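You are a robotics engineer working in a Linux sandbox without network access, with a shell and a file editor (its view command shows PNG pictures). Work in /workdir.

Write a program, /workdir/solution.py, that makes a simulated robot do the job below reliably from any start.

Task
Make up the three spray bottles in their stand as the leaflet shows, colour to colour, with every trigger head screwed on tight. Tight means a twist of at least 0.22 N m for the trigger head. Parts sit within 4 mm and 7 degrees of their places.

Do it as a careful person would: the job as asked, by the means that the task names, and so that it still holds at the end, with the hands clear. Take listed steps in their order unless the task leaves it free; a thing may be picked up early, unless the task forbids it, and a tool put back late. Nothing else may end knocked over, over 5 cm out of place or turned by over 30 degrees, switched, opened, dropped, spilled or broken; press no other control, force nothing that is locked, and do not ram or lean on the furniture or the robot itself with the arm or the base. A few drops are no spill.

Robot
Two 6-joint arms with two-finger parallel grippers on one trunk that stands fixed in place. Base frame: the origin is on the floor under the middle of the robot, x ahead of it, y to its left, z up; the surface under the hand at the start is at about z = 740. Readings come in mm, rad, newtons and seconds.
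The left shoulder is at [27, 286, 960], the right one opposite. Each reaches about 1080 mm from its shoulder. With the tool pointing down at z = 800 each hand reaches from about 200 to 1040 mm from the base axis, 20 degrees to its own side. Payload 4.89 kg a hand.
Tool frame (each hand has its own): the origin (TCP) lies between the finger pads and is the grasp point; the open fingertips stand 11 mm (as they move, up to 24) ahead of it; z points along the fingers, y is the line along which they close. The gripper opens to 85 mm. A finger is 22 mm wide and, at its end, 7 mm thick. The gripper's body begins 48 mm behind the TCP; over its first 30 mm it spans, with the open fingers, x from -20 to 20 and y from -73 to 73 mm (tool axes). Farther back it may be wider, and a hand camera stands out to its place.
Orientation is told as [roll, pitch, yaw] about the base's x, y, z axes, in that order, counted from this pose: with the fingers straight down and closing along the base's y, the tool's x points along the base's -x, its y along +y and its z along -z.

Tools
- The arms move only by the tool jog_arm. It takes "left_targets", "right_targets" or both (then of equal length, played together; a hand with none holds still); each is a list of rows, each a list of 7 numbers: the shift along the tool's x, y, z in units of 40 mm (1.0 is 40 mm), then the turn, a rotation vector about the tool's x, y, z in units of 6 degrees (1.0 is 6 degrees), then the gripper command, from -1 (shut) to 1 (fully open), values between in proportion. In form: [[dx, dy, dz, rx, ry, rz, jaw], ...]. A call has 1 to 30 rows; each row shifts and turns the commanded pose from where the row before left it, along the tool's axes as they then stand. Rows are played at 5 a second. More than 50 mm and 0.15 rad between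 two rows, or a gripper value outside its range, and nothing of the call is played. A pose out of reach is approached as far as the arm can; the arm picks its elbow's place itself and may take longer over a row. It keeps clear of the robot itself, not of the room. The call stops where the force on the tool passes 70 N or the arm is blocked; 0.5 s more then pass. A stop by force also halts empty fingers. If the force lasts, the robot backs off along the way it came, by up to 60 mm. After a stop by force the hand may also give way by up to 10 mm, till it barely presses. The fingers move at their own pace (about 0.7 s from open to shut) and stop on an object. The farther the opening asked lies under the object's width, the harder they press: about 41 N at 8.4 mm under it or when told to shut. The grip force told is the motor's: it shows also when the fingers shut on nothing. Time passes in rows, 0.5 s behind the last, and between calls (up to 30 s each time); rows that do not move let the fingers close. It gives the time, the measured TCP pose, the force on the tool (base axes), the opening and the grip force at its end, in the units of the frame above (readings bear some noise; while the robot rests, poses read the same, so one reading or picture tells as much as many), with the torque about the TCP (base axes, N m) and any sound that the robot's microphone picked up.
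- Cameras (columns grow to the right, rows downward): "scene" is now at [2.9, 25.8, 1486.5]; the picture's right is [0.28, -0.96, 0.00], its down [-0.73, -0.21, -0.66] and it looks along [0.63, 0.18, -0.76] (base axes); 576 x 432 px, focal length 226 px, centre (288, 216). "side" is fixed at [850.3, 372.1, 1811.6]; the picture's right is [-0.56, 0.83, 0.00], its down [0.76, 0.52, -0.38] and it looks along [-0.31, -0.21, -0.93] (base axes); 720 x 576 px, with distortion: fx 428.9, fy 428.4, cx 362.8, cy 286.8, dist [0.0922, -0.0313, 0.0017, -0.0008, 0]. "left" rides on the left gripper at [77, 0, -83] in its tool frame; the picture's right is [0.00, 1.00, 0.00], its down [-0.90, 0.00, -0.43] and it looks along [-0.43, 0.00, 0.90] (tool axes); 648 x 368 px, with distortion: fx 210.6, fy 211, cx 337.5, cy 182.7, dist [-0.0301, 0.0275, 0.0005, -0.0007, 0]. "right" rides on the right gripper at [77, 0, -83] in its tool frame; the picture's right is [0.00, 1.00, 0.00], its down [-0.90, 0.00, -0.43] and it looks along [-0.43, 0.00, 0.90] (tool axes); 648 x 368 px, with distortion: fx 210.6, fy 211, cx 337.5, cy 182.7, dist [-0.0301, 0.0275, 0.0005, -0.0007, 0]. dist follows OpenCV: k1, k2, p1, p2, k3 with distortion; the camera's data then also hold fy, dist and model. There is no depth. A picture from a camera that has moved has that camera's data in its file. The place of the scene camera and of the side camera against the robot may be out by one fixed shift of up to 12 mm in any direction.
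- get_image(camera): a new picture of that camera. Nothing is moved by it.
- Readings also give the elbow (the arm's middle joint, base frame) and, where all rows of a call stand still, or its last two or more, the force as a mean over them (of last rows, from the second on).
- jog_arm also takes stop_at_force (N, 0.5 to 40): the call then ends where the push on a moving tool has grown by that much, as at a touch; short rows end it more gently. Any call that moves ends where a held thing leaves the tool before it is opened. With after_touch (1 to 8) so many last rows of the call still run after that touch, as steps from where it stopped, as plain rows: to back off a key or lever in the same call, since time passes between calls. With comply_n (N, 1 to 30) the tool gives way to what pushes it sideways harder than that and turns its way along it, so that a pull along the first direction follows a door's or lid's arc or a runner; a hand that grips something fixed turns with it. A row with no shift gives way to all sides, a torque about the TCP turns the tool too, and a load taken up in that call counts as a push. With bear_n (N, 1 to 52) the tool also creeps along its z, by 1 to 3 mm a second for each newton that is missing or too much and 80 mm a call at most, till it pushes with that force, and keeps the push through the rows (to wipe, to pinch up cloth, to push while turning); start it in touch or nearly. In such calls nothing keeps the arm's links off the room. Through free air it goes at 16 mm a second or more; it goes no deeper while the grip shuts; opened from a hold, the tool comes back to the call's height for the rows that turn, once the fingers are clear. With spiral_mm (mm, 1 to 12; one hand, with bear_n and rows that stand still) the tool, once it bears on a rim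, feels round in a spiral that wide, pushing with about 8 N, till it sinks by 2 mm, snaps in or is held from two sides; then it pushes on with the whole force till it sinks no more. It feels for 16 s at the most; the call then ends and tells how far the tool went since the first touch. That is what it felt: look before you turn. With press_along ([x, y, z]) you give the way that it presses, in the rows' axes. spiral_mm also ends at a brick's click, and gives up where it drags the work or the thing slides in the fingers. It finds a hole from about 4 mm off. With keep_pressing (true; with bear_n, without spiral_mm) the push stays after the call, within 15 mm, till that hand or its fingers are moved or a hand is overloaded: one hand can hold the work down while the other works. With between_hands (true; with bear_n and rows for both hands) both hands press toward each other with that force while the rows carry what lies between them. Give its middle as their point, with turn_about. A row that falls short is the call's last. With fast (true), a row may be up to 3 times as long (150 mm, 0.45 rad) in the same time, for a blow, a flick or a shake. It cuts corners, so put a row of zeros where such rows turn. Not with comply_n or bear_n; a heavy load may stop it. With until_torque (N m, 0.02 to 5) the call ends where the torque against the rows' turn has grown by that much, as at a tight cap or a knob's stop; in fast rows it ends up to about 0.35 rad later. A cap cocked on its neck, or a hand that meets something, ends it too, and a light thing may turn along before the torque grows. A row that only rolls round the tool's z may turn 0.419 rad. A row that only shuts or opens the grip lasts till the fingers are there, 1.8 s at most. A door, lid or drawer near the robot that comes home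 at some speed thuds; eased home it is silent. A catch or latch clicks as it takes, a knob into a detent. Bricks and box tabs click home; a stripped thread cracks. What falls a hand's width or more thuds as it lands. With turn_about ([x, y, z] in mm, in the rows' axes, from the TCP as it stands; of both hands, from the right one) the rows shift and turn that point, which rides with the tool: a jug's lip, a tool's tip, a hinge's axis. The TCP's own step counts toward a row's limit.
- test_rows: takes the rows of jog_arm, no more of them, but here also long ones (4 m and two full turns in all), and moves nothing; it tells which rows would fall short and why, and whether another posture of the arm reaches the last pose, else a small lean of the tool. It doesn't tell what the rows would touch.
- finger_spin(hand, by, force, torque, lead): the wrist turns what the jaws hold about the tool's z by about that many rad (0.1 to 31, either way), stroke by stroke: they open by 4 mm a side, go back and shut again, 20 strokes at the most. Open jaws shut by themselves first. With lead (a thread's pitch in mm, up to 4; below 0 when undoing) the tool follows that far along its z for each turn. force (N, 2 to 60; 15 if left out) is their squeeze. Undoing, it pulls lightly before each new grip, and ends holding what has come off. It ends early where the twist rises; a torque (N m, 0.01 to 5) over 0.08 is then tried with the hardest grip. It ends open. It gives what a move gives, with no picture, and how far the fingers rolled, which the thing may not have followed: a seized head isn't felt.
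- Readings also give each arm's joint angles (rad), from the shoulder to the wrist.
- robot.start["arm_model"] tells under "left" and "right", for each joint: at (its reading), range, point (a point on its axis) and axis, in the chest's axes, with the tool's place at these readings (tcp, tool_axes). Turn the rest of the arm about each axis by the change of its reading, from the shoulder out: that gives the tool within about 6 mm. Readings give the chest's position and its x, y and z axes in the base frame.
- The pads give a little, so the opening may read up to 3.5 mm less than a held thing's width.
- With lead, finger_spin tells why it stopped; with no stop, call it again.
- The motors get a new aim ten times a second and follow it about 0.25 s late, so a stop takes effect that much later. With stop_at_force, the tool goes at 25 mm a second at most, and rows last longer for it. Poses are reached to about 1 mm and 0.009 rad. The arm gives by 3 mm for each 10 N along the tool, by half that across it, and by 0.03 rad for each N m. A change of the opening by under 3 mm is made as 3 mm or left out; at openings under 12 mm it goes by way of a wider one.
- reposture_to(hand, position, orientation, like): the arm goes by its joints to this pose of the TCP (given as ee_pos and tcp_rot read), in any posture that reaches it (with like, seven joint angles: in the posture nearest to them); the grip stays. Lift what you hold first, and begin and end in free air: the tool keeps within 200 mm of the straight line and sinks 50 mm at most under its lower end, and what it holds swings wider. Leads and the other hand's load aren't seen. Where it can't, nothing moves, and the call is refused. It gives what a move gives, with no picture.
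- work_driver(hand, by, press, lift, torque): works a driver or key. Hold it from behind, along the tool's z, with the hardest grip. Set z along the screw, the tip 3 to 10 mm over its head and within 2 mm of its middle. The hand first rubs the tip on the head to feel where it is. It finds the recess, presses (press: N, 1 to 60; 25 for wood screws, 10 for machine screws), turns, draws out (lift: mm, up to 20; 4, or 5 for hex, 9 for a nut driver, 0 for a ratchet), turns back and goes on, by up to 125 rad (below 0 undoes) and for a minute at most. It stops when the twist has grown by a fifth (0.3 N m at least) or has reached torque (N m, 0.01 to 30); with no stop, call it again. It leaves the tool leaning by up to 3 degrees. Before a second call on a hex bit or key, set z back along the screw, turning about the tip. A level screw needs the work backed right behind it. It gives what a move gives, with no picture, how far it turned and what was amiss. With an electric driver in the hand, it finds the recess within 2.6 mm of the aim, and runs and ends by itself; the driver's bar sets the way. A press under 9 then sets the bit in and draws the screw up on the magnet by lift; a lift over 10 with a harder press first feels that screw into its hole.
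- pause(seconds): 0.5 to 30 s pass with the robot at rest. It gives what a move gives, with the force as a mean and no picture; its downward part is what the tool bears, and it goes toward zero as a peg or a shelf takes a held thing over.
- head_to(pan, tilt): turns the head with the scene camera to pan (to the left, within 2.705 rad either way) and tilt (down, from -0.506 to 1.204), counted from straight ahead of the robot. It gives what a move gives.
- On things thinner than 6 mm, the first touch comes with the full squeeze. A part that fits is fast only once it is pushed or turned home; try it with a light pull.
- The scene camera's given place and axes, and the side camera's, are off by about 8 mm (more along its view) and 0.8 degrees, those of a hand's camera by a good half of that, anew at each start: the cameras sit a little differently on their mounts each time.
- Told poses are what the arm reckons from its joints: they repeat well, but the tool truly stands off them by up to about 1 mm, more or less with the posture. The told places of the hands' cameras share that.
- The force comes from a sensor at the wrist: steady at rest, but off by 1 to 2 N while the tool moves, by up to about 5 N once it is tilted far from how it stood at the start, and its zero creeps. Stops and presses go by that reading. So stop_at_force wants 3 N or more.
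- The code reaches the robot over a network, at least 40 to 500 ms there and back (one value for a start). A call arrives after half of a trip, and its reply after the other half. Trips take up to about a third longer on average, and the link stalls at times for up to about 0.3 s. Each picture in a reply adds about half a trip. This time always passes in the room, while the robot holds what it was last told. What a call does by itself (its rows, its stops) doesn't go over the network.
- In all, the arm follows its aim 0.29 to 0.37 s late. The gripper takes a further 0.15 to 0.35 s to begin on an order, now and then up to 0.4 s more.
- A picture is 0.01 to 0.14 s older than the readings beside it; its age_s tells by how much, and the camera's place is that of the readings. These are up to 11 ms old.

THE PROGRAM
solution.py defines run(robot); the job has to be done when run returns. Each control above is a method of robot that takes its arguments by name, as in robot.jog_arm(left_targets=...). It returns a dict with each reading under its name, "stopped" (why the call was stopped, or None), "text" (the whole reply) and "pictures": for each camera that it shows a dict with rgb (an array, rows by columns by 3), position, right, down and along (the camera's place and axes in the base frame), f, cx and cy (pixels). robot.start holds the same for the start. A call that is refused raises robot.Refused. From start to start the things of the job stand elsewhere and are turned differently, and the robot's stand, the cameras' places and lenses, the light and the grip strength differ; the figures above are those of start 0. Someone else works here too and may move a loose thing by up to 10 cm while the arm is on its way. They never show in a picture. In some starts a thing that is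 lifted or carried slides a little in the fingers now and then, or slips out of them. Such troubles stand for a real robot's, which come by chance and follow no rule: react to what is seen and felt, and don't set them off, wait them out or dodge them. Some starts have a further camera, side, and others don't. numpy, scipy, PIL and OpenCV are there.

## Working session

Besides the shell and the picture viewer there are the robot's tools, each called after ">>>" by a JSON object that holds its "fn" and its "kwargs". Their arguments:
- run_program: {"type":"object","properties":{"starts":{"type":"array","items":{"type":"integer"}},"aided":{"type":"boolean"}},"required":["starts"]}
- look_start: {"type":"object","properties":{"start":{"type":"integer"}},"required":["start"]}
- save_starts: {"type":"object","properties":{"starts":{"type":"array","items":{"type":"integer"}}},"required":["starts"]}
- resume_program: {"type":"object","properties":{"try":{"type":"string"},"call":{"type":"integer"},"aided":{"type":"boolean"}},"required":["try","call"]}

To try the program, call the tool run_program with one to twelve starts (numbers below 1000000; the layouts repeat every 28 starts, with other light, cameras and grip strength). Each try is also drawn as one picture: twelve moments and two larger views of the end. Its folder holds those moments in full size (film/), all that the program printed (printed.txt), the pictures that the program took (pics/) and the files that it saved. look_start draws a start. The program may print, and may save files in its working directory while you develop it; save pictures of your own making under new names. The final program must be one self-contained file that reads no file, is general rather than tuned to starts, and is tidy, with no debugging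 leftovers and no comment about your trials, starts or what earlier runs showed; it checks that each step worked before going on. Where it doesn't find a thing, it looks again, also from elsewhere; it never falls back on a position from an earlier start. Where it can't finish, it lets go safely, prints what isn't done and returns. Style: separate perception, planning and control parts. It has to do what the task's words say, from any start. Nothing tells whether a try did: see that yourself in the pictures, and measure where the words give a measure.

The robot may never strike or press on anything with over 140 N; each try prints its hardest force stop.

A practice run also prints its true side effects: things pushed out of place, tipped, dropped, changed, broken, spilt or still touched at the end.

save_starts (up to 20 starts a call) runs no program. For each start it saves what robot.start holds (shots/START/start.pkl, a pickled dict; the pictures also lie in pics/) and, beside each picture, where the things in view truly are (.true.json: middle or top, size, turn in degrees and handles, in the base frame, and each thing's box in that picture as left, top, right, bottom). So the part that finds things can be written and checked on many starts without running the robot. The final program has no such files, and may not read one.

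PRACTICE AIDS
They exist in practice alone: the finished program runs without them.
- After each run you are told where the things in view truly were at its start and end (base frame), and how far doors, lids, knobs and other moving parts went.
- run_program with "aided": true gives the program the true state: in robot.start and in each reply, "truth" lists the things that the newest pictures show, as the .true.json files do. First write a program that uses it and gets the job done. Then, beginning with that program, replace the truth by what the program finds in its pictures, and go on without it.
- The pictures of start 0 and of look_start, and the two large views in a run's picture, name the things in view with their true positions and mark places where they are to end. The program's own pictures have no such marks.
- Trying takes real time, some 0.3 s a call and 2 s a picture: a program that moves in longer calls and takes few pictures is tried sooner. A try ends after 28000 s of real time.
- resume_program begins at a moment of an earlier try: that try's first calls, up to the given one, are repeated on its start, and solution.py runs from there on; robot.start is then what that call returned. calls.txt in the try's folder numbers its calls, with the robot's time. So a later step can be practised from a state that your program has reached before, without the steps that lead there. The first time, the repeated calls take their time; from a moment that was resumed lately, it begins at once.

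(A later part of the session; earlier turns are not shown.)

```bash
cd /workdir/dev; cat p3_perception.py
```

```text
# ======================================================================================
# Perception
# ======================================================================================

class Camera:
    """A hand camera: its lens, its colour balance, and how it really sits on its mount."""

    def __init__(self, picture):
        self.size = picture["rgb"].shape[1::-1]
        self.lens = np.array([[picture["f"], 0, picture["cx"] - 0.5],
                              [0, picture["fy"], picture["cy"] - 0.5],
                              [0, 0, 1]])
        self.maps = cv2.initUndistortRectifyMap(self.lens, np.array(picture["dist"], float), None, self.lens,
                                                self.size, cv2.CV_32FC1)
        self.field = cv2.remap(np.ones(self.size[::-1], np.float32), *self.maps, cv2.INTER_LINEAR) > 0.99
        self.mount = None
        self.correction = np.eye(4)
        self.gain = np.ones(3, np.float32)

    def rays(self, pixels):
        """The lines of sight through these pixels, in the camera's frame."""
        return np.c_[pixels, np.ones(len(pixels))] @ np.linalg.inv(self.lens).T

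    def calibrate(self, views):
        """Finds the mount's error from features that the views share, and balances the colours."""
        sift, matcher = cv2.SIFT_create(1200, contrastThreshold=0.02), cv2.BFMatcher()
        features = []
        for view in views:
            grey = cv2.cvtColor(view.raw, cv2.COLOR_RGB2GRAY)
            points, marks = sift.detectAndCompute(grey, view.clear.astype(np.uint8))
            features.append((unit(self.rays(np.array([point.pt for point in points]) - 0.25)), marks))
        pairs = [(i, j, *features[i][0][best.queryIdx], *features[j][0][best.trainIdx])
                 for i, j in itertools.combinations(range(len(views)), 2) if gap(views[i].told, views[j].told)[0] > 60
                 for best, second in matcher.knnMatch(features[i][1], features[j][1], k=2)
                 if best.distance < 0.75 * second.distance]
        pairs, told = np.array(pairs), np.array([view.told for view in views])

        def misses(error, pairs):
            poses = told @ shift(*error[:3]) @ turn(*error[3:] / 20)
            first, second = poses[pairs[:, 0].astype(int)], poses[pairs[:, 1].astype(int)]
            a = np.einsum("nij,nj->ni", first[:, :3, :3], pairs[:, 2:5])
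            b = np.einsum("nij,nj->ni", second[:, :3, :3], pairs[:, 5:])
            line = unit(second[:, :3, 3] - first[:, :3, 3])
            across_a, across_b = np.cross(line, a), np.cross(line, b)
            return self.lens[0, 0] * (across_a * b).sum(1) / np.sqrt((across_a ** 2 + across_b ** 2).sum(1))

        error = np.zeros(6)
        for gate, scale in (8, 1.5), (2, 0.4), (1, 0.25):
            kept = pairs[np.abs(misses(error, pairs)) < gate]
            error = least_squares(lambda e: np.r_[misses(e, kept), 0.02 * e], error, loss="cauchy", f_scale=scale).x
        self.correction = shift(*error[:3]) @ turn(*error[3:] / 20)
        self.mount = np.mean([inverse(view.tool) @ view.told for view in views], axis=0)

        pixels = np.vstack([view.raw[view.clear][::17] for view in views]).astype(np.float32) + 1
        level = pixels.mean(1)
        pale = pixels[(np.ptp(pixels, axis=1) < 0.22 * level) & (level > np.median(level)) & (pixels.max(1) < 245)]
        tint = np.median(pale / pale.mean(1, keepdims=True), axis=0)
        self.gain = 1 / (tint * np.percentile(level, 90))


class View:
    """A picture without distortion, with the pose of its camera and of the tool."""

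    def __init__(self, camera, picture, tool, opening):
        self.camera, self.tool = camera, tool
        self.raw = cv2.remap(picture["rgb"], *camera.maps, cv2.INTER_CUBIC)
        axes = np.column_stack([picture["right"], picture["down"], picture["along"]])
        self.told = shift(*picture["position"])
        self.told[:3, :3] = Rotation.from_matrix(axes).as_matrix()
        self.opening = round(opening)
        self.settle()

    def settle(self):
        """Takes over the camera's calibration."""
        if self.camera.mount is not None:
            self.tool = self.told @ inverse(self.camera.mount)
        self.pose = self.told @ self.camera.correction
        self.eye = self.pose[:3, 3]
        self.matrix = self.camera.lens @ inverse(self.pose)[:3]
        border = 12 if self.camera.mount is None else 2
        self.framed = np.pad(self.camera.field & ~self.cover(gripper_shape(self.opening), self.tool, border), 1)

    @property
    def clear(self):
        """The pixels that show the room, and not the gripper."""
        return self.framed[1:-1, 1:-1]

    @property
    @functools.lru_cache(8)
    def rgb(self):
        """The picture with balanced colours; white is about 1."""
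        return self.raw.astype(np.float32) * self.camera.gain

    def without(self, shape, pose):
        """The same picture, leaving out what a thing in this pose covers."""
        view = copy.copy(self)
        view.framed = np.pad(self.clear & ~self.cover(shape, pose, 3), 1)
        return view

    def told_in(self, frame):
        """The same picture, with all poses told in this frame."""
        view = copy.copy(self)
        view.tool, view.pose, view.matrix = inverse(frame) @ self.tool, inverse(frame) @ self.pose, self.matrix @ frame
        view.eye = view.pose[:3, 3]
        return view

    def project(self, points):
        """Pixels of points, and their depths."""
        image = points @ self.matrix[:, :3].T + self.matrix[:, 3]
        return image[..., :2] / np.maximum(image[..., 2:], 1.0), image[..., 2]

    def cover(self, shape, pose, border):
        """The pixels that a thing covers."""
        mask = np.zeros(self.raw.shape[:2], np.uint8)
        pixels = np.clip(self.project(apply(pose, shape.vertices))[0], -3000, 3000)
        for piece in np.split(np.round(pixels).astype(np.int32), shape.starts[1:-1]):
            cv2.fillConvexPoly(mask, cv2.convexHull(piece), 1)
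        return cv2.dilate(mask, cv2.getStructuringElement(cv2.MORPH_ELLIPSE, (2 * border + 1,) * 2)) > 0

    def shows(self, pixels):
        """Whether these pixels lie in the picture and clear of the gripper."""
        columns, rows = np.moveaxis(np.round(np.clip(pixels, -1, self.camera.size)).astype(int), -1, 0)
        return self.framed[rows + 1, columns + 1]

    def overexposed(self, pixels):
        """Whether the picture is blank white round these pixels."""
        return sample(self.raw, pixels[:, None] + block((-2, 2), (-2, 2), (0,))[:, :2]).min((1, 2)) > 245

    @functools.lru_cache(24)
    def likeness(self, colour):
        """How much each pixel is of this colour, or on an edge, from 0 to 1."""
        if colour == "edge":
            smooth = np.log(cv2.GaussianBlur(self.rgb, (0, 0), 0.8) + 0.05)
            steep = np.hypot(cv2.Sobel(smooth, -1, 1, 0), cv2.Sobel(smooth, -1, 0, 1)).max(2) > 0.3
            return cv2.dilate(steep.astype(np.float32), np.ones((3, 3)))
        red, green, blue = cv2.split(np.log(cv2.GaussianBlur(self.rgb, (0, 0), 0.6) + 0.05))
        top, bottom = np.maximum(np.maximum(red, green), blue), np.minimum(np.minimum(red, green), blue)
        measure, low, high = {
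            "red": (red - np.maximum(green, blue) - np.abs(green - blue), 0.15, 0.55),
            "green": (green - (red + blue) / 2 - np.maximum(np.abs(red - blue) - 0.5, 0), 0.21, 0.43),
            "blue": (np.minimum(blue - (red + green) / 2, 2.5 * (blue - green)), 0.3, 0.65),
            "yellow": (np.minimum(np.minimum(red, green) - blue, 1.6 - 2 * np.abs(red - green - 0.15)), 0.4, 0.9),
            "white": (bottom - np.maximum(top - bottom - 0.1, 0), -1.1, 0.3),
            "black": (-top, 0.7, 1.5)}[colour]
        return np.clip((measure - low) / (high - low), 0, 1)

    @functools.lru_cache(20)
    def weighted(self, colour):
        """A colour's likeness times a weight, and that weight; steep sights count the most."""
        rays = self.camera.rays(np.indices(self.camera.size).reshape(2, -1).T) @ self.pose[:3, :3].T
        weight = 255 * np.clip(-unit(rays)[:, 2], 0, 1).reshape(self.camera.size).T ** 2 * self.clear
        return np.dstack([self.likeness(colour) * weight, weight]).round().astype(np.uint8)

    def flattened(self, colour, plane, size):
        """The weighted likeness laid on a plane, which is given as a 4 x 3 matrix from cells to space."""
        flags = cv2.INTER_LINEAR | cv2.WARP_INVERSE_MAP
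        return cv2.warpPerspective(self.weighted(colour), self.matrix @ plane, size, flags=flags) / np.float32(255)


def sample(image, pixels):
    """The image at these places between its pixels; they come as rows by columns by 2."""
    return cv2.remap(image, pixels.astype(np.float32), None, cv2.INTER_LINEAR, borderMode=cv2.BORDER_REPLICATE)


def contour(shape, pose, view, spacing=2.0):
    """The borders of a thing's colours in a view: points in space, pixels, outward normals, colours."""
    corners = apply(pose, shape.vertices)
    pixels, depths = view.project(corners)
    low, high = pixels.min(0) - 2, pixels.max(0) + 2
    if depths.min() < 15 or (high < 0).any() or (low > view.camera.size).any():
        return None
    zoom = min(4.0, 400 / (high - low).max())
    canvas = np.zeros(((high - low) * zoom + 2).astype(int)[::-1], np.uint8)
    codes = np.unique(shape.colours, return_inverse=True)[1] + 1
    sides = []
    for piece in np.argsort(-np.linalg.norm(apply(pose, shape.middles) - view.eye, axis=1)):
        if shape.colours[piece]:
            first, last = shape.starts[piece:piece + 2]
            hull = cv2.convexHull(pixels[first:last].astype(np.float32), returnPoints=False)[:, 0] + first
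            cv2.fillConvexPoly(canvas, ((pixels[hull] - low) * zoom * 16).astype(np.int32), int(codes[piece]), shift=4)
            sides.append(np.stack([hull, np.roll(hull, -1), np.full(len(hull), piece)], 1))
    start, end, pieces = np.vstack(sides).T
    runs = pixels[end] - pixels[start]
    lengths = np.cumsum(np.linalg.norm(runs, axis=1))
    stations = np.interp(np.arange(0.5, lengths[-1], spacing), np.r_[0, lengths], np.arange(len(lengths) + 1))
    side, share = stations.astype(int), stations[:, None] % 1
    points = corners[start[side]] * (1 - share) + corners[end[side]] * share
    spots, normals = view.project(points)[0], unit(runs[side, ::-1] * (1, -1))

    def painted(offset):
        columns, rows = np.round((spots + offset * normals - low) * zoom).astype(int).T
        return canvas[rows, columns] == codes[pieces[side]]

    colours = shape.colours[pieces[side]]
    seen = painted(-0.8) & ~painted(0.8) & ~painted(1.6) & view.shows(spots) & (colours != "hidden")
    return (points[seen], spots[seen], normals[seen], colours[seen]) if seen.sum() > 7 else None


def find_edges(view, spots, normals, colours, reach):
    """For each contour point, how far along its normal the fitting edge lies, and how well it fits."""
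    steps = np.arange(-2 * reach - 4, 2 * reach + 5) / 2
    lines = spots[:, None] + steps[None, :, None] * normals[:, None]
    rgb = sample(view.rgb, lines)
    change = np.linalg.norm(rgb[:, 5:-1] - rgb[:, 1:-5], axis=2)
    before, peak, after = change[:, :-2], change[:, 1:-1], change[:, 2:]
    match = np.zeros_like(peak)
    for colour in set(colours):
        likeness = sample(view.likeness(colour), lines[colours == colour])
        inner, outer = np.maximum(likeness[:, :-8], likeness[:, 2:-6]), likeness[:, 8:]
        if colour == "white":
            match[colours == colour] = np.clip(4 * inner - 1, 0, 1) * np.where(inner > outer, 0.7, 0.45)
        else:
            match[colours == colour] = np.clip(2 * (inner - outer), 0, 1)
    quality = match * np.clip(peak / 0.15, 0, 1) * (peak >= before) * (peak > after)
    best = (quality * np.exp(-0.5 * (steps[4:-4] / reach) ** 2) * peak ** 0.25).argmax(1)
    rows = np.arange(len(best))
    before, peak, after = before[rows, best], peak[rows, best], after[rows, best]
    offsets = steps[4:-4][best] + 0.25 * np.clip((after - before) / np.maximum(2 * peak - before - after, 1e-6), -1, 1)
    return offsets, quality[rows, best] * view.shows(spots + offsets[:, None] * normals)


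def fit(shape, guess, views, play=(30, 30, 30, 20, 20, 20), reaches=(6, 4, 3, 2, 2, 2), axes=np.eye(3), pivot=None):
    """Moves a shape till its contours lie on the edges in the views. Gives the pose, and a mark from 0 to 1.

    The play tells how far it may shift along the axes (mm) and turn about them (degrees).
    The reaches tell for each step how many pixels away from a contour its edge is looked for.
    White contours in overexposed areas speak neither for a pose nor against it.
    """
    pose, moved = guess, np.zeros(6)
    centre = apply(guess, shape.middle) if pivot is None else np.array(pivot, float)
    stiffness = 1 / np.array(play, float) ** 2
    for reach in reaches:
        normal, pull, marks = np.diag(stiffness), -stiffness * moved, []
        for view in views:
            seen = contour(shape, pose, view, spacing=max(2.0, reach * 0.7))
            if seen is None:
                continue
            points, spots, normals, colours = seen
            offsets, quality = find_edges(view, spots, normals, colours, reach)
            slopes = normals @ view.matrix[:2, :3] - np.outer((normals * spots).sum(1), view.matrix[2, :3])
            slopes /= view.project(points)[1][:, None]
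            rates = np.c_[slopes @ axes, np.cross(points - centre, slopes) @ axes * DEG]
            weights = quality / (1 + (offsets / (reach * 0.45)) ** 2) * min(1.0, 50 / len(spots)) * 4 / reach ** 2
            normal, pull = normal + (rates.T * weights) @ rates, pull + (rates.T * weights) @ offsets
            untold = (colours == "white") & view.overexposed(spots)
            marks.append((np.where(untold, 0.14, quality * np.exp(-0.5 * (offsets / 0.8) ** 2)).mean(), len(spots)))
        if not marks:
            return guess, 0.0
        step = np.linalg.solve(normal, pull) * (1.3 if reach > 2 else 1.0)
        pose = shift(*(centre + axes @ step[:3])) @ turn(*(axes @ step[3:])) @ shift(*-centre) @ pose
        centre, moved = centre + axes @ step[:3], moved + step
    marks, counts = np.array(marks).T
    return pose, np.average(marks, weights=counts * (marks + 0.2))


def nearest_views(views, point, count):
    """The views that show this point best."""
    def remoteness(view):
        pixel, depth = view.project(np.asarray(point))
        return np.linalg.norm(view.eye - point) ** 2 / max(depth, 1) + 1e4 * (depth < 20 or not view.shows(pixel))
    return sorted(views, key=remoteness)[:count]


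def level_plane(low, step, height):
    """The matrix from the cells of a level grid to space."""
    return np.array([[step, 0, low[0]], [0, step, low[1]], [0, 0, height], [0, 0, 1]])


class Volume:
    """A lattice over a part of the table: for each point, how much the views show one colour there."""

    STEP, LAYER = 3.0, 6.0

    def __init__(self, views, low, high):
< truncated lines 277-417 >
....seat, self.last_seen = None, None, np.array(near)
        self.dropped |= dropped

    @property
    def middle(self):
        return apply(self.pose, self.shape.middle)

    def rests(self):
        """The ways in which it can stand or lie; what has been dropped may also lean or rest on an end."""
        yaws = np.arange(0, 360, 15)
        ways = {"stand": [(turn(), np.arange(0, 180, 5))],
                "bottle": [(turn(), yaws[:12]), (turn(x=90), yaws), (turn(y=90), yaws)],
                "collar": [(turn(), [0]), (turn(x=90), yaws[::2])],
                "tube": [(turn(x=86.4), np.arange(0, 360, 4))],
                "head": [(turn(y=tilt), yaws) for tilt in (0, 94, -94, 180)]}[self.kind]
        if self.dropped:
            tilts = {"tube": (24, 33, 42, 51, 60, 69, 78, 96), "head": (-72, -129, 81)}.get(self.kind, ())
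            ways += [(turn(x=tilt), ways[0][1]) for tilt in tilts]
        return [pose for tilt, angles in ways for pose in resting(self.shape, tilt, angles, 4 * (self.kind != "stand"))]

    def template(self):
        """Points within its coloured pieces, and points just round them."""
        lattice = np.random.default_rng(0).permutation(self.shape.lattice(self.shape.radius / 40 + 0.6, border=10))
        distances = self.shape.distances(lattice)[:, self.shape.colours == self.colour].min(1)
        labelled = (self.kind == "bottle") & (np.abs(lattice[:, 2] - 63) < 30)
        return lattice[(distances < -0.5) & ~labelled][:90], lattice[np.abs(distances - 7) < 2][:150]

    def uncovered(self, points, pose):
        """Those of these points that no white piece of a head in this pose hides from above."""
        for height in (15, 30, 45) * (self.kind == "head"):
            distances = self.shape.distances(apply(inverse(pose), points + height * UP))
            points = points[distances[:, self.shape.colours == "white"].min(1) > 0]
        return points


class Scene:
    """What the robot knows of the table: the parts, points on everything else, and bare spots."""

    AREA = (150, -560), (1000, 950)
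    GOOD = {"stand": 0.5, "bottle": 0.42, "collar": 0.52, "tube": 0.28, "head": 0.4}  # the mark that finds a part
    FAIR = {"stand": 0.3, "bottle": 0.25, "collar": 0.25, "tube": 0.15, "head": 0.22}  # the mark that confirms it

    def __init__(self):
        self.stand = Part("stand", "black", STAND)
        self.bottles = {colour: Part("bottle", colour, BOTTLES[colour]) for colour in COLOURS}
        self.heads = {colour: Part("head", colour, HEADS[colour]) for colour in COLOURS}
        self.collars = [Part("collar", "yellow", COLLAR) for _ in COLOURS]
        self.tubes = [Part("tube", "white", TUBE) for _ in COLOURS]
        self.parts = [self.stand, *self.bottles.values(), *self.heads.values(), *self.collars, *self.tubes]
        self.clutter = np.zeros((0, 6))
        self.spots = np.zeros((0, 3))

    def take_in(self, triplets):
        """Notes what stands on the table."""
        self.clutter = np.vstack([self.clutter, relief(triplets)])
        self.sift_clutter()

    def find_parts(self, views):
        """Looks for every part all over the table."""
        volume = Volume(views, *self.AREA)
        for part in self.parts:
            if self.search(part, views, volume):
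                self.sift_clutter()

    def seek(self, part, views, place, reach):
        """Looks for a lost part round a place, leaving out the parts that look like it. Tells whether it is found."""
        for other in self.parts:
            if other is not part and other.pose is not None and part.colour in (other.colour, "white"):
                views = [view.without(other.shape, other.pose) for view in views]
        return self.search(part, views, Volume(views, place[:2] - reach, place[:2] + reach))

    def apart(self, points, border):
        """Which of these points lie farther than the border from every part."""
        free = np.ones(len(points), bool)
        for part in self.parts:
            if part.pose is not None:
                near = np.flatnonzero(np.linalg.norm(points - part.middle, axis=1) < part.shape.radius + border)
                free[near] &= part.shape.distances(apply(inverse(part.pose), points[near])).min(1) > border
        return free

    def sift_clutter(self):
        """Drops the points that, within their errors, lie on a part, and the lone ones."""
        for share in (0, 1, -1, 2, -2, 3, -3, 4, -4):
            self.clutter = self.clutter[self.apart(self.clutter[:, :3] + share * self.clutter[:, 3:], 5)]
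        points = self.clutter[:, :3]
        self.clutter = self.clutter[cKDTree(points).query_ball_point(points, 10, return_length=True) > 3]

    def find_spots(self, views):
        """Places between the parts where the table shows no edge: x, y and the bare radius."""
        low, size = np.array(self.AREA[0]), tuple(np.subtract(self.AREA[1], self.AREA[0]) // 3)
        total = sum(view.flattened("edge", level_plane(low, 3, TABLE + 3), size) for view in views)
        bare = ndimage.distance_transform_edt(total[..., 0] < 0.55 * total[..., 1]) * 3
        known = np.vstack([part.middle[:2] for part in self.parts if part.pose is not None])
        sides = ConvexHull(np.vstack([known, known.mean(0) + block((-20, 20), (-20, 20), (0,))[:, :2]])).equations
        rows, columns = np.nonzero(bare[::7, ::7] > 20)
        spots = np.c_[low + 21 * np.c_[columns, rows], bare[7 * rows, 7 * columns]]
        self.spots = spots[(spots[:, :2] @ sides[:, :2].T + sides[:, 2]).max(1) < spots[:, 2]]

    def flanges(self):
        """Poses of upright tubes under small, lone clusters of points at about a tube's height."""
        tops = self.clutter[np.abs(self.clutter[:, 2] - TABLE - 168) < 18, :3]
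        tall = cKDTree(self.clutter[self.clutter[:, 2] > TABLE + 110, :2])
        for _ in range(8):
            if len(tops):
                inner, outer = (tall.query_ball_point(tops[:, :2], radius, return_length=True) for radius in (19, 50))
                cluster = np.linalg.norm(tops[:, :2] - tops[np.argmax(4 * inner - 3 * outer), :2], axis=1) < 30
                yield shift(*np.median(tops[cluster], axis=0) - 160 * UP)
                tops = tops[~cluster]

    def search(self, part, views, volume):
        """Looks for a part anywhere in a volume. Tells whether it is found."""
        if part.kind == "tube" and self.choose(part, views, self.flanges()):
            return True
        guesses = volume.search(part)
        if part is self.stand and part.pose is not None:
            guesses = [guess @ turn(z=180 * (guess[:3, 0] @ part.pose[:3, 0] < 0)) for guess in guesses]
        return self.choose(part, views, guesses)

    def choose(self, part, views, guesses, tries=None):
        """Takes the guess that fits best, if it fits well, doesn't float and no other part is there."""
        def underside(pose):
            return apply(pose, part.shape.vertices)[:, 2].min()

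        places, best = [], (None, 0)
        tries = tries or {"stand": 2, "collar": 2, "head": 30 if part.dropped else 6}.get(part.kind, 6)
        for guess in guesses:
            middle = apply(guess, part.shape.middle)
            tried = sum(np.linalg.norm(middle - place) < part.shape.radius / 2 + 15 for place in places)
            if tried < tries and len(places) < max(42, 6 * tries) and self.vacant(part, guess):
                places.append(middle)
                pose, mark = self.match(part, guess, nearest_views(views, middle, 7))
                least = self.GOOD[part.kind] + 0.12 * (part.kind == "tube" and tilt_of(pose) > 60)
                grounded = TABLE - 10 < underside(pose) < underside(guess) + 25
                if mark > max(best[1], least) and grounded and self.vacant(part, pose):
                    best = pose, mark
        if best[0] is not None:
            self.set_pose(part, shift(z=max(TABLE - underside(best[0]), 0)) @ best[0])
        return best[0] is not None

    def vacant(self, part, pose):
        """Whether no other part of its colour is where this one would be."""
        middle = apply(pose, part.shape.middle)[None]
        return all(other.shape.distances(apply(inverse(other.pose), middle)).min() > 17 for other in self.parts
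                   if other is not part and other.pose is not None and other.colour == part.colour and not part.seat)

    def set_pose(self, part, pose):
        """Notes where a part is; what sits on it has gone along."""
        if part.pose is not None:
            for other in self.parts:
                if other.seat is part:
                    self.set_pose(other, pose @ inverse(part.pose) @ other.pose)
        part.pose = pose

    def match(self, part, guess, views):
        """Fits a part from a guess; one that is nearly level is taken to be level, unless that fits much worse."""
        if part.kind == "stand":
            return fit(self.with_load(part), guess, views, (30, 30, 1, 0.1, 0.1, 10))
        if part.kind == "tube" and tilt_of(guess) < 10:
            return fit(part.shape, guess, views, (10, 10, 3, 0.4, 0.4, 1), pivot=apply(guess, (0, 0, 160)))
        pose, mark = fit(part.shape, guess, views)
        if part.kind == "collar" and part.dropped:
            ways = [(pose, mark), fit(part.shape, pose @ turn(x=180), views)]
            pose, mark = max(ways, key=lambda way: way[1] - 0.025 * way[0][2, 2])
        lean, middle = wrap(tilt_of(pose), 180), apply(pose, part.shape.middle)
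        if abs(lean) < (20 if part.seat else 8):
            level = shift(*middle) @ turn(*lean * unit(np.cross(pose[:3, 2], UP))) @ shift(*-middle) @ pose
            level, level_mark = fit(part.shape, level, views, (5, 5, 5, 0.01, 0.01, 5), (3, 2, 2))
            if level_mark > mark - 0.15:
                return level, max(mark, level_mark)
        return pose, mark

    def look_closely(self, part, triplet):
        """Refines a part's pose, or finds it nearby, and notes what lies round it. Tells whether it is found."""
        middle = part.middle[:2]
        near = np.linalg.norm(self.clutter[:, :2] - middle, axis=1) < part.shape.radius + 25
        kept, fresh = self.clutter[~(near & (self.clutter[:, 2] < TABLE + 25))], relief([triplet])
        self.clutter = np.vstack([kept, fresh[np.linalg.norm(fresh[:, :2] - middle, axis=1) < 200]])
        found = (self.choose(part, triplet, [part.pose])
                 or self.search(part, triplet, Volume(triplet, middle - 220, middle + 220)))
        self.sift_clutter()
        return found

    def still_there(self, part, view, earlier):
        """Whether a new view shows a part where the earlier ones did; if so, its pose is refined."""
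        pose, mark = fit(part.shape, part.pose, [view], (1.5, 1.5, 0.7, 0.5, 0.5, 2), (8, 6, 4, 3, 2, 2))
        leniency = 1 + min(part.troubles, 3) / 3
        least = self.FAIR[part.kind] * (0.55 if part.kind == "tube" else 1) / leniency
        if mark < least or np.linalg.norm(apply(pose, part.shape.middle) - part.middle) > 3 * leniency:
            return False
        self.choose(part, [*earlier, view], [part.pose])
        return True

    def with_load(self, part):
        """The shape of a part with what shows of the parts that sit on it."""
        pieces = list(zip(part.shape.colours, part.shape.pieces))
        for other in self.parts:
            if other.seat is part:
                load = TUBE_TOP if other.kind == "tube" else self.with_load(other)
                pieces += zip(load.colours, [apply(inverse(part.pose) @ other.pose, piece) for piece in load.pieces])
        return Shape(*pieces)

    def sight_seat(self, seat, views, trusting):
        """Refines the pose of the stand, or of a bottle in it. Tells whether it is where it was.

        A neck that no view shows is taken on trust, or not.
        """
        neck = apply(seat.pose, (0, 0, 150))
        if seat is self.stand:
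            pose, mark = fit(STAND, seat.pose, views, (3, 3, 0.5, 0.1, 0.1, 1.5))
        elif any(view.project(neck)[1] > 40 and view.shows(view.project(neck)[0]) for view in views):
            pose, mark = fit(self.with_load(seat), seat.pose, views, (3, 3, 0.7, 0.15, 0.15, 4), pivot=neck)
        else:
            return trusting
        if mark > 0.3:
            self.set_pose(seat, pose)
        return mark > 0.3

    def frame_shown(self, seat, views):
        """The base frame as the other arm's views show it, going by a seat: the arms' readings differ a little."""
        play = 3, 3, 0.2, 0.05, 0.05, 0.05
        pose, mark = fit(self.with_load(seat), seat.pose, views, play, axes=views[0].pose[:3, :3])
        return pose @ inverse(seat.pose) if mark > 0.3 else np.eye(4)

    def sits(self, part, target, views):
        """Whether the views show a part sitting in the target's pose."""
        shape = {"collar": COLLAR_ON_NECK, "tube": TUBE_TOP}.get(part.kind) or self.with_load(part)
        pose, mark = fit(shape, target, views, (1.5, 1.5, 1, 0.5, 0.5, 3))
        if part.kind == "tube" and not any(self.plugged(pose, view) for view in views):
            return False
        return mark > self.FAIR[part.kind] and np.linalg.norm(apply(pose - target, shape.middle)) < 3.5

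    @staticmethod
    def plugged(pose, view):
        """Whether the view shows the white top of a tube in this pose, and not the open mouth of a bottle."""
        pixels = view.project(apply(pose, lathe((7.5, 161.3))))[0]
        return np.median(sample(view.likeness("white"), pixels[None]) * view.shows(pixels)) > 0.3


def held_grasp(part, grasp, views, squash=1.0, spin=0.5):
    """The tool's pose in the frame of the part that it holds: as it was, unless the views plainly show a slide.

    The views are told in the tool's frame. The squash is the share of its width that the fingers leave to the part,
    and the spin is how far it may have turned about its own axis.
    """
    pressed, held = np.diag([1, squash, 1, 1]), inverse(grasp)
    axes = np.column_stack([np.cross((0, 1, 0), held[:3, 2]), (0, 1, 0), held[:3, 2]])

    def slid(drop, swing, play):
        guess = shift(z=PINCH) @ turn(y=swing) @ shift(z=-PINCH) @ held @ shift(z=-drop)
        pose, mark = fit(part.shape, pressed @ guess, views, play, (8, 6, 4, 3, 2, 2, 2), axes, (0, 0, PINCH))
        return inverse(pose @ inverse(pressed @ guess) @ guess), mark

    drops, step, play = {"bottle": ((0, 12), 7, (0.5, 0.3, 3, 0.3, 4)),
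                         "collar": ((0, 6), 12, (2, 0.3, 3, 0.3, 6)),
                         "tube": ((0,), 3, (1, 0.5, 2, 1, 3)),
                         "head": ((0, 10, 20), 10, (3, 0.3, 4, 0.3, 6))}[part.kind]
    swings = np.arange(-(30 // step), 30 // step + 1) * step
    kept, mark = slid(0, 0, (0.2, 0.2, 0.2, 0.1, 0.2, 0.3))
    slides = (slid(drop, swing, (*play, spin)) for drop in drops for swing in swings)
    moved, better = max(slides, key=lambda slide: slide[1])
    return moved if better > max(mark + 0.12, Scene.FAIR[part.kind] + 0.1) else kept
```

```bash
cd /workdir/dev; cat p6_job.py
```

```text
# ======================================================================================
# The job
# ======================================================================================

SURVEY = {  # place, yaw, pitch and roll of the tool for the first pictures
    "right": [(470, -330, 1080, 0, 15, 0), (580, -200, 1090, -80, 10, 0), (720, -300, 1070, 0, 5, -10),
              (720, -60, 1070, 20, 0, 0), (560, -120, 1090, 80, 10, 0), (460, -30, 1080, 10, 15, 10),
              (540, -330, 1080, 80, 0, -10)],
    "left": [(470, 720, 1080, 10, 15, 0), (580, 660, 1090, 80, 10, 0), (700, 720, 1080, 0, 5, 10),
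             (600, 560, 1080, -80, 10, 10), (740, 470, 1070, 15, 0, 0), (700, 200, 1070, 0, 5, -10),
             (560, 260, 1090, -80, 10, 0), (470, 150, 1080, 0, 15, 0), (540, 380, 1080, 80, 5, -10),
             (470, 440, 1070, 0, 15, 0)]}
SIGHTS = np.array([(0, 0, 1), (-1, 1, 2), (-1, -1, 2), (1, 1, 2), (1, -1, 2)])  # directions to look from
DROPS_IN_FROM = {"bottle": 15, "collar": 24, "tube": 10, "head": 7}  # this near to its seat, a part is guided by it
PROBING_STEP = {"bottle": 6, "collar": 4, "tube": 7, "head": 3}  # how far aside it is tried after meeting a rim
SLIDING_ROOM = {"bottle": 20, "collar": 6, "tube": 0, "head": 28}  # room under it, in case it has slid down
THREAD_ANGLE = 740.0  # degrees from the start of the thread till a head is tight
TIGHTENING_TORQUE = 0.36  # N m, safely over the 0.22 that the job asks for
JAMMING_TORQUE = 0.25  # N m, at which a bottle has turned up against its pocket
POCKET_PLAY = 6.0  # degrees by which a bottle can turn in its pocket, either way


class Job:
    """The steps of the leaflet, each checked and, where it went wrong, taken again."""

    def __init__(self, robot):
        self.arms = {side: Arm(robot, side) for side in PARKING}
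        for arm, other in itertools.permutations(self.arms.values()):
            arm.other = other
        self.scene = Scene()
        self.planner = Planner(self.scene, list(self.arms.values()))
        self.working = None
        self.held = None
        self.pockets = {}
        self.faults = []

    def do(self):
        """All bottles first, then the collars, the dip tubes and the trigger heads."""
        scene = self.scene
        self.survey()
        self.read_stand()
        for parts in (scene.bottles.values(), scene.collars, scene.tubes, scene.heads.values()):
            self.fit_all(list(parts))

    # ---- getting about

    def use(self, arm):
        """Makes way for this arm: the other one goes to its parking place, unless it holds something."""
        if self.working not in (None, arm) and not self.working.gripping:
            self.travel(self.working, PARKING[self.working.side])
        self.working = arm

    def held_by(self, arm):
        return self.held if self.held and self.held.arm is arm else None

    def travel(self, arm, goal, onward=()):
        """Takes a hand, and what it holds, to a pose; only if it could also go on along the onward poses."""
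        self.use(arm)
        held = self.held_by(arm)
        spheres = held.spheres if held else hand_spheres(round(float(arm.opening)))
        routes = self.planner.routes(arm, arm.pose, goal, spheres, held and held.part)
        path = next((path for path in routes if arm.can_follow([*path, *onward])), None)
        if path is None:
            self.planner.shun(goal)
            raise Blocked("no way there")
        arrived = arm.follow(path)
        self.check_hold()
        if not arrived:
            self.planner.shun(goal)
            arm.rise(25)
            raise Blocked("stopped on the way")

    # ---- looking

    def survey(self):
        """Takes pictures of the whole table with both hands' cameras, from above all that stands on it."""
        for arm in self.arms.values():
            arm.rise(max(1110 - arm.pose[2, 3], 1))
        triplets = []
        for side, stations in SURVEY.items():
            arm, taken = self.arms[side], []
            arm.other.follow([PARKING[arm.other.side]])
            for station in stations:
                taken.append(arm.views(tool_pose(station[:3], *station[3:]) @ TRIPLET))
            arm.camera.calibrate([view for triplet in taken for view in triplet[:2]])
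            for view in itertools.chain(*taken):
                view.settle()
            triplets += taken
            self.working = arm
        views = [triplet[0] for triplet in triplets]
        self.scene.take_in(triplets)
        self.scene.find_parts(views)
        self.scene.find_spots(views)

    def look(self, point, distance, arm=None, subject=None, toward=UP):
        """Three pictures of a point, from places next to each other."""
        arms = [arm] if arm else [self.held.arm] if self.held else self.planner.arms
        held = self.held_by(arms[0])
        spheres = held.spheres if held else hand_spheres(85)
        for _ in range(6):
            found = self.planner.viewpoint(point, distance, arms, spheres, subject, toward)
            if found is None:
                break
            arm, poses = found
            with contextlib.suppress(Blocked):
                self.travel(arm, poses[0], poses[1:])
                if held:
                    return held.masked(arm.views(poses))
                arm.set_opening(85)
                return arm.views(poses)
        raise Blocked("no place to look from")

    def examine(self, part, point, arm):
        """Looks closely at a point of a part, from above or else aslant. Gives views that show the part."""
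        for toward in SIGHTS:
            views = self.look(point, 200, arm, part, toward)
            if self.scene.look_closely(part, views):
                return views
            self.planner.shun(views[0].tool)
        part.lose(part.middle)
        raise Trouble("it isn't where it was")

    def find(self, part):
        """Looks for a part that isn't where it was: on the seats near that place, then ever farther from it."""
        scene, near = self.scene, part.last_seen
        with contextlib.suppress(Blocked):
            if self.find_on_seat(part):
                return
        grid = block((330, 560, 790), range(-380, 800, 230), (TABLE,))
        places = sorted(grid, key=lambda place: np.linalg.norm(place - near))
        sights = [(np.r_[near[:2], TABLE], side) for side in SIGHTS]
        views = []
        for place, toward in sights + [(place, UP) for place in places]:
            with contextlib.suppress(Blocked):
                triplet = self.look(place, 340, toward=toward)
                scene.take_in([triplet])
                views = triplet + views[::3][:2]
                if scene.seek(part, views, place, part.shape.radius + 180):
                    other_side = unit((part.middle - triplet[0].eye) * (1, 1, 0)) + 3 * UP
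                    both = triplet + self.look(part.middle, 240, subject=part, toward=other_side)
                    if scene.seek(part, both, part.middle, part.shape.radius + 40):
                        return scene.sift_clutter()
            part.pose = None
        raise Failure(f"the {part.name} is nowhere to be seen")

    def find_on_seat(self, part):
        """Whether a part has dropped onto a seat near where it was lost; it may sit there, or be perched on it."""
        for seat in self.seats(part):
            targets = self.targets(part, seat)
            if np.linalg.norm((targets[0, :3, 3] - part.last_seen)[:2]) < 70:
                views = self.look(apply(targets[0], part.shape.vertices[-1] * UP), 240)
                if part.kind != "head" and self.scene.sits(part, targets[0], views):
                    part.pose, part.seat, part.done = targets[0], seat, True
                    return True
                turns = targets if part.kind == "head" else targets[:1]
                part.seat = seat
                for height in (-2, 14, 28):
                    if self.scene.choose(part, views, shift(z=height) @ turns, tries=len(turns)):
                        part.seat = seat if part.kind == "head" else None
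                        return True
                part.seat = None
        return False

    def find_stand(self):
        """Looks where the stand is now, with all that sits in it. Tells how far it has moved."""
        scene, stand = self.scene, self.scene.stand
        corners = apply(stand.pose, STAND.vertices)
        for toward in SIGHTS:
            views = self.look(stand.middle, 400, subject=stand, toward=toward)
            if scene.look_closely(stand, views) or scene.sits(stand, stand.pose, views):
                return np.abs(apply(stand.pose, STAND.vertices) - corners).max()
        raise Trouble("the stand can't be made out")

    def read_stand(self):
        """Looks at the stand's long sides till its front and the colour of each pocket are plain."""
        stand, views = self.scene.stand, []
        if stand.pose is None:
            self.find(stand)
        for x, side in itertools.product((0, -90, 90), (-1, 1)):
            with contextlib.suppress(Blocked):
                toward = stand.pose[:3, :3] @ (0, side, 1)
                views += self.look(apply(stand.pose, (x, 28 * side, 30)), 280, subject=stand, toward=toward)
            self.scene.choose(stand, views, [stand.pose])
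            front, colours, sureness = read_marks(stand.pose, views)
            if sureness > 3:
                break
        stand.pose, self.pockets = front, dict(zip(colours, POCKETS))

    # ---- choosing what to do

    def seats(self, part):
        """What a part can still go on."""
        if part.kind in ("stand", "bottle"):
            return [self.scene.stand] * (part.kind == "bottle")
        taken = [other.seat for other in self.scene.parts if other.kind == part.kind and other is not part]
        return [bottle for bottle in self.scene.bottles.values()
                if bottle not in taken and (part.kind != "head" or bottle.colour == part.colour)]

    def targets(self, part, seat):
        """The poses in which a part sits on its seat. A head's thread is best started from the first one."""
        x = self.pockets[part.colour] if part.kind == "bottle" else 0
        yaws = np.arange(0, 360, 180 if part.kind == "bottle" else 15)
        if part.kind == "head":
            front = 180 * round(yaw_of(inverse(seat.pose) @ self.scene.stand.pose) / 180)
            yaws = front + THREAD_ANGLE - 2 * POCKET_PLAY + yaws
        return np.array([seat.pose @ shift(x, 0, SEAT_HEIGHTS[part.kind]) @ turn(z=yaw) for yaw in yaws])

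    def plan(self, part, seat):
        """The next move for a part, if there is one; a head that is on its neck is only gripped."""
        return self.planner.next_move(part, part.pose, seat, part.pose[None] if part.seat else self.targets(part, seat))

    def plan_surely(self, part, seat):
        """The best move whose end the robot itself finds clear of its body."""
        for _ in range(6):
            move = self.plan(part, seat)
            if move is None or part.seat:
                return move
            self.use(move.arm)
            placing = move.target @ move.grasp
            routes = self.planner.routes(move.arm, move.arm.pose, shift(z=move.hover) @ placing, move.spheres, part)
            path = next(routes, None)
            if path is None or move.arm.can_follow([*path, placing]):
                return move
            self.planner.shun(placing)
        return None

    def choose_work(self, parts):
        """The part to fit next and its seat, such that the other parts get seats that suit them too."""
        pairs = [(part, seat) for part in parts for seat in self.seats(part)]
        if parts[0].kind in ("bottle", "head"):
            return min(pairs, key=lambda pair: (not pair[0].seat, pair[0].troubles // 2, tilt_of(pair[0].pose) // 30))
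        moves = [self.plan(*pair) for pair in pairs]
        costs = np.array([move.cost + 3 * (move.arm is not self.working) if move else 1e3 for move in moves])
        costs = costs.reshape(len(parts), -1)
        rows, columns = linear_sum_assignment(costs)
        first = np.argmin(costs[rows, columns] + [1e3 * (part.troubles // 2) for part in parts])
        return pairs[rows[first] * costs.shape[1] + columns[first]]

    def fit_all(self, parts):
        """Puts each of three parts of a kind on its seat."""
        part = None
        for _ in range(30):
            for lost in parts:
                if lost.pose is None:
                    self.find(lost)
            left = [part for part in parts if not part.done]
            if not left:
                return
            if part not in left:
                part, seat = self.choose_work(left)
            try:
                self.advance(part, seat)
            except Trouble as trouble:
                print(f"{part.name}: {trouble}; trying again")
                self.let_go()
                part.troubles += 1
                if part.troubles > 9:
                    break
                part = None
        raise Failure(f"the {parts[0].kind}s could not all be fitted")

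    def advance(self, part, seat):
        """Looks at a part closely, and takes it one step on: toward its seat, onto it, or down its thread."""
        move = self.plan(part, seat)
        point = (part.pose @ move.grasp)[:3, 3] if move else part.middle
        for _ in range(2):
            before, views = part.middle, self.examine(part, point, move and move.arm)
            point = part.middle
            if np.linalg.norm(point - before) < 25:
                break
        if part.kind == "head":
            offset = part.pose[:3, 3] - self.targets(part, seat)[0, :3, 3]
            part.seat = seat if np.abs(offset).max() < 9 else None
        move = self.plan_surely(part, seat)
        if move is None:
            self.planner.shun(views[0].tool)
            raise Trouble("no room to take it")
        self.take(move, views)
        if part.seat:
            self.screw_on(move)
        else:
            self.lift(move)
            self.put(move)
            self.release(move)
            if move.seat:
                self.check_seat(move)

    # ---- taking and putting

    def take(self, move, views):
        """Grips a part, after making sure on the way down that it hasn't been moved."""
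        arm, part = move.arm, move.part
        grasping = part.pose @ move.grasp
        self.travel(arm, grasping @ shift(z=-STAND_OFF), [grasping, shift(*move.lift[-1]) @ grasping])
        arm.set_opening(move.grip.opening)
        try:
            for back in (32, 0):
                view = arm.view()
                if not self.scene.still_there(part, view, views):
                    raise Trouble("it has been moved")
                views, grasping = [*views, view], part.pose @ move.grasp
                arm.follow([grasping @ shift(z=(inverse(grasping) @ arm.pose)[2, 3])])
                if arm.feel_to(grasping @ shift(z=-back)) > 4:
                    self.planner.shun(grasping)
                    raise Trouble("the hand met something")
            if arm.stopped:
                arm.follow([arm.pose @ shift(z=-1.5)])
            if part.kind != "tube" and not self.scene.still_there(part, arm.view(), views):
                raise Trouble("it isn't between the fingers")
            arm.set_opening(move.grip.squeeze)
            if not arm.holds(move.grip):
                self.planner.shun(grasping)
                raise Trouble("the grip failed")
        except Trouble:
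            arm.set_opening(move.grip.opening)
            arm.follow([grasping @ shift(z=-STAND_OFF)])
            raise
        self.held, move.origin = move, part.pose

    def lift(self, move):
        """Brings the gripped part clear of its place."""
        arm, start = move.arm, move.arm.pose
        lifted = arm.follow([shift(*step) @ start for step in move.lift], stop_at_force=20)
        self.check_hold()
        if not lifted:
            self.planner.shun(start)
            raise Trouble("it is caught on something")
        move.part.turned = 0.0

    def check_hold(self):
        """Makes sure that the held part is still between the fingers."""
        move = self.held
        if move and not move.arm.holds(move.grip):
            self.held = None
            move.part.lose(apply(move.arm.pose @ inverse(move.grasp), move.part.shape.middle), dropped=True)
            move.arm.set_opening(move.grip.opening)
            move.arm.rise(30)
            raise Trouble("it slipped out of the fingers")

    def approach(self, move):
        """Brings the held part high over its target. Gives views of both."""
        arm, resting = move.arm, move.target @ move.grasp
        high, low = (shift(z=move.hover + room) @ resting for room in (SLIDING_ROOM[move.part.kind], 0))
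        for way in [[self.planner.peek(move, high), high]] * (move.seat is not None) + [[high], [low]]:
            with contextlib.suppress(Blocked):
                self.travel(arm, way[0], [*way[1:], resting])
                views = arm.views(way)
                self.check_hold()
                return views
        raise Blocked("no way there")

    def inspect(self, move):
        """Has the other hand's camera look from the side how the part lies between the fingers."""
        arm, part = move.arm, move.part
        part.pose = arm.pose @ inverse(move.grasp)
        sides = [side * arm.pose[:3, 1] + 0.5 * UP for side in (1, -1)]
        arm.other.set_opening(85)
        with arm.other.excursion(), contextlib.suppress(Blocked):
            views = self.look(part.middle - 20 * UP, 260, arm.other, part, sides)
            views = [view.without(gripper_shape(move.grip.width), arm.pose) for view in views]
            tool = self.scene.frame_shown(move.seat, views) @ arm.pose
            spin = 4 if part.kind == "head" else 0.5
            move.grasp = held_grasp(part, move.grasp, [view.told_in(tool) for view in views], spin=spin)
        self.working = arm

    def aim(self, move, warily):
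        """Brings the held part just over its target, going by what the cameras show of both."""
        arm, part, seat = move.arm, move.part, move.seat
        plain = part.kind in ("bottle", "collar")
        for _ in range(3):
            views = self.approach(move)
            if plain:
                squash = min((arm.opening + 0.2) / move.grip.width, 1) if part.kind == "bottle" else 1
                own_views = [view.told_in(view.tool) for view in views]
                move.grasp = held_grasp(part, move.grasp, own_views, squash, 5 if warily else 0.5)
            if not seat:
                break
            on_seat = inverse(seat.pose) @ move.target
            moved = not self.scene.sight_seat(seat, move.masked(views), not warily) and self.find_stand() > 5
            move.target = seat.pose @ on_seat
            if not moved:
                break
        else:
            raise Trouble("its seat isn't where it was")
        if not arm.is_at(views[-1].tool, 5, 2):
            self.travel(arm, views[-1].tool)
        if seat and (warily or not plain):
            self.inspect(move)
        arrived = arm.follow([shift(z=move.hover) @ move.target @ move.grasp], stop_at_force=10)
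        self.check_hold()
        if not arrived:
            raise Trouble("it can't be brought over its place")

    def put(self, move):
        """Lowers the held part till it rests on its target.

        Where it meets a rim, or nothing at all, it is aimed anew; after that it is tried all round that place.
        """
        arm, kind = move.arm, move.part.kind
        slack, beyond = (DROPS_IN_FROM[kind], 8) if move.seat else (11, 15)
        rings = [lathe((radius * PROBING_STEP[kind], 0))[first::5][:6] for radius, first in ((1, 0), (1.75, 2))]
        rounds = [[offset] for offset in rings[0]] if kind == "tube" else rings
        for attempt, offsets in enumerate([[], []] + rounds * (move.seat is not None)):
            self.aim(move, attempt > 0)
            resting_tool = move.target @ move.grasp
            for x, y, _ in offsets if len(offsets) else [np.zeros(3)]:
                if x or y:
                    arm.follow([shift(x, y, move.hover) @ resting_tool])
                arm.feel_to(shift(x, y, -beyond) @ resting_tool)
                self.check_hold()
                if arm.pose[2, 3] < resting_tool[2, 3] + slack and (arm.stopped or attempt > 0 or not move.seat):
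                    return
                arm.rise(resting_tool[2, 3] + move.hover - arm.pose[2, 3])
        raise Trouble("it doesn't go in")

    def release(self, move):
        """Opens the fingers and draws the hand back. A finger between cap and trigger must touch neither."""
        arm, part = move.arm, move.part
        part.pose, self.held = arm.pose @ inverse(move.grasp), None
        if part.kind == "head" and tilt_of(part.pose) < 20 and tilt_of(arm.pose) < 130:
            arm.set_opening(move.grip.width + 7)
            arm.feel_to(shift(*-18 * unit(arm.pose[:3, 2] * (1, 1, 0)) - 2 * UP) @ arm.pose)
        else:
            arm.set_opening(move.grip.opening)
        arm.follow([arm.pose @ shift(z=-STAND_OFF)])

    def check_seat(self, move):
        """Makes sure that a part has stayed on its seat."""
        part, scene = move.part, self.scene
        part.pose, top = move.target, apply(move.target, part.shape.vertices[-1] * UP)
        if not (scene.sits(part, move.target, [move.arm.view()]) or scene.sits(part, move.target, self.look(top, 220))):
            part.lose(top, dropped=True)
            raise Trouble("it isn't plainly on its seat")
        part.seat, part.done = move.seat, part.kind != "head"

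    def let_go(self):
        """Puts a part that is still in the hand back where it came from, or else gently down where it is."""
        move = self.held
        if move and not move.part.seat:
            move.target, move.seat = move.origin, None
            try:
                self.put(move)
            except Trouble:
                if self.held:
                    underside = apply(move.arm.pose @ inverse(move.grasp), move.part.shape.vertices)[:, 2].min()
                    move.arm.feel_to(shift(z=TABLE - underside) @ move.arm.pose, 4)
                    self.release(move)
                    move.part.lose(move.part.middle, dropped=True)
        if self.held:
            self.release(move)

    # ---- screwing

    def twist(self, move, angle, step, pitch=THREAD_PITCH, **options):
        """Turns the held head about its neck and along its thread, giving way to its push; below zero is on."""
        arm, head = move.arm, move.part
        before, turned = head.pose, head.turned
        give = np.clip(0.12 * (arm.load - np.clip(arm.load, -1.5, 1.5)), -1, 1)

        def pose(by):
            sunk = np.clip([turned, turned - by], 0, THREAD_ANGLE) * pitch / 360
            return shift(*give + (sunk[0] - sunk[1]) * UP) @ before @ turn(z=by)

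        poses = [before, *map(pose, np.linspace(0, angle, int(abs(angle) / step) + 2)[1:])]
        arm.jog(np.array(poses) @ move.grasp, **options)
        by = angle / 2 + wrap(yaw_of(arm.pose @ inverse(move.grasp)) - yaw_of(before) - angle / 2)
        head.pose, head.turned = pose(by), turned - by
        self.check_hold()

    def regrip(self, move, sense):
        """Lets go of a head on its neck, turns the hand back by half a turn and takes the head again."""
        arm, head = move.arm, move.part
        arm.set_opening(move.grip.opening)
        self.held = None
        arm.follow([shift(z=48) @ head.pose @ turn(z=-sense * angle) @ move.grasp for angle in (0, 90, 180)])
        move.grasp = turn(z=180) @ move.grasp
        if arm.feel_to(head.pose @ move.grasp) > 3:
            arm.rise(STAND_OFF)
            raise Trouble("the hand met something")
        arm.set_opening(move.grip.squeeze)
        self.held = move

    def unscrew(self, move):
        """Turns a head back to the start of its thread, and on till that jams its bottle in the pocket."""
        arm, head, running = move.arm, move.part, True
        while head.turned > -30:
            room = self.planner.twist_room(arm, 1) - 3
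            if room < 3:
                self.regrip(move, 1)
            elif head.turned > THREAD_ANGLE - 25:
                self.twist(move, min(room, 30), 2)
            elif running and head.turned > 20:
                self.twist(move, min(room, head.turned - 15, 230), 8, until_torque=JAMMING_TORQUE)
                running = not arm.stopped
            elif arm.twisting > -JAMMING_TORQUE:
                self.twist(move, 1.2, 2)
            else:
                break
        head.turned = 0.0
        return arm.twisting <= -JAMMING_TORQUE

    def set_on_anew(self, move, angle):
        """Lifts a head off its jammed bottle, turns it by this angle and lowers it onto the thread again."""
        arm, head = move.arm, move.part
        resting = head.pose
        head.pose = shift(z=9) @ resting
        arm.follow([blend(resting, head.pose, share) @ move.grasp for share in (0.2, 0.5, 1)])
        for _ in range(2):
            self.twist(move, angle / 2, 8, pitch=0, until_torque=JAMMING_TORQUE)
        head.pose, head.turned = shift(z=-9) @ head.pose, 0.0
        arm.feel_to(shift(z=-2) @ head.pose @ move.grasp, 4)

    def start_thread(self, move):
        """Brings a head to the start of its thread, turned such that its nozzle will end at the front."""
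        head = move.part
        start = yaw_of(self.scene.stand.pose) + [THREAD_ANGLE, *head.threads][-1] - POCKET_PLAY
        for attempt in range(7):
            engaged = self.unscrew(move)
            angle = wrap(start - yaw_of(head.pose))
            if engaged and abs(angle) < 2.5 + attempt / 2:
                return
            ways = [way - 2 for way in (angle, angle - np.copysign(360, angle), np.copysign(80, angle))
                    if abs(way) < self.planner.twist_room(move.arm, np.sign(way)) - 6]
            if ways:
                self.set_on_anew(move, ways[0])
            else:
                self.twist(move, -3, 2)
                self.regrip(move, np.sign(angle))
        raise Trouble("its thread doesn't bite")

    def tighten(self, move):
        """Runs a head down its thread, then turns it by small steps till the torque at rest is enough."""
        arm, head, running = move.arm, move.part, True
        while arm.twisting < TIGHTENING_TORQUE:
            room, ahead = self.planner.twist_room(arm, -1) - 3, THREAD_ANGLE - 20 - head.turned
            if ahead < -230:
                raise Trouble("it doesn't run down its thread")
            if room < 8:
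                self.regrip(move, -1)
            elif running and ahead > 5:
                self.twist(move, -min(room, ahead, 230), 8, until_torque=0.15)
                running = not arm.stopped
            else:
                self.twist(move, -2.5 if arm.twisting < 0.1 else -1, 3)

    def screw_on(self, move):
        """Screws a head on tight and turns its bottle straight; if the nozzle isn't at the front, it is done anew."""
        head = move.part
        self.start_thread(move)
        self.tighten(move)
        turned, askew = head.turned, wrap(yaw_of(head.pose) + POCKET_PLAY - yaw_of(self.scene.stand.pose))
        self.twist(move, POCKET_PLAY - np.clip(askew / 2, -3, 3), 1.5, pitch=0)
        head.turned, move.target = turned, head.pose
        self.release(move)
        if turned < THREAD_ANGLE - 120:
            raise Trouble("it has jammed on its thread")
        self.check_seat(move)
        head.threads.append(turned)
        head.done = abs(askew) < 6 or len(head.threads) > 2
        if head.done and abs(askew) >= 6:
            self.faults.append(f"turning the nozzle of the {head.name} to the front")

    # ---- ending

    def finish(self):
        """Lets go of what is held, takes the hands away and tells what isn't done."""
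        for step in self.let_go, self.park:
            try:
                step()
            except Exception as problem:
                print("While clearing up:", problem)
        left = [part.name for part in self.scene.parts[1:] if not part.done] + self.faults
        print("Not done: " + ", ".join(left) if left else "All three bottles are made up.")

    def park(self):
        self.use(None)


def run(robot):
    """Does the job; whatever stops it, the hands let go and what is left is told."""
    job = Job(robot)
    try:
        job.do()
    except Exception as problem:
        print("Giving up:", problem)
    job.finish()
```

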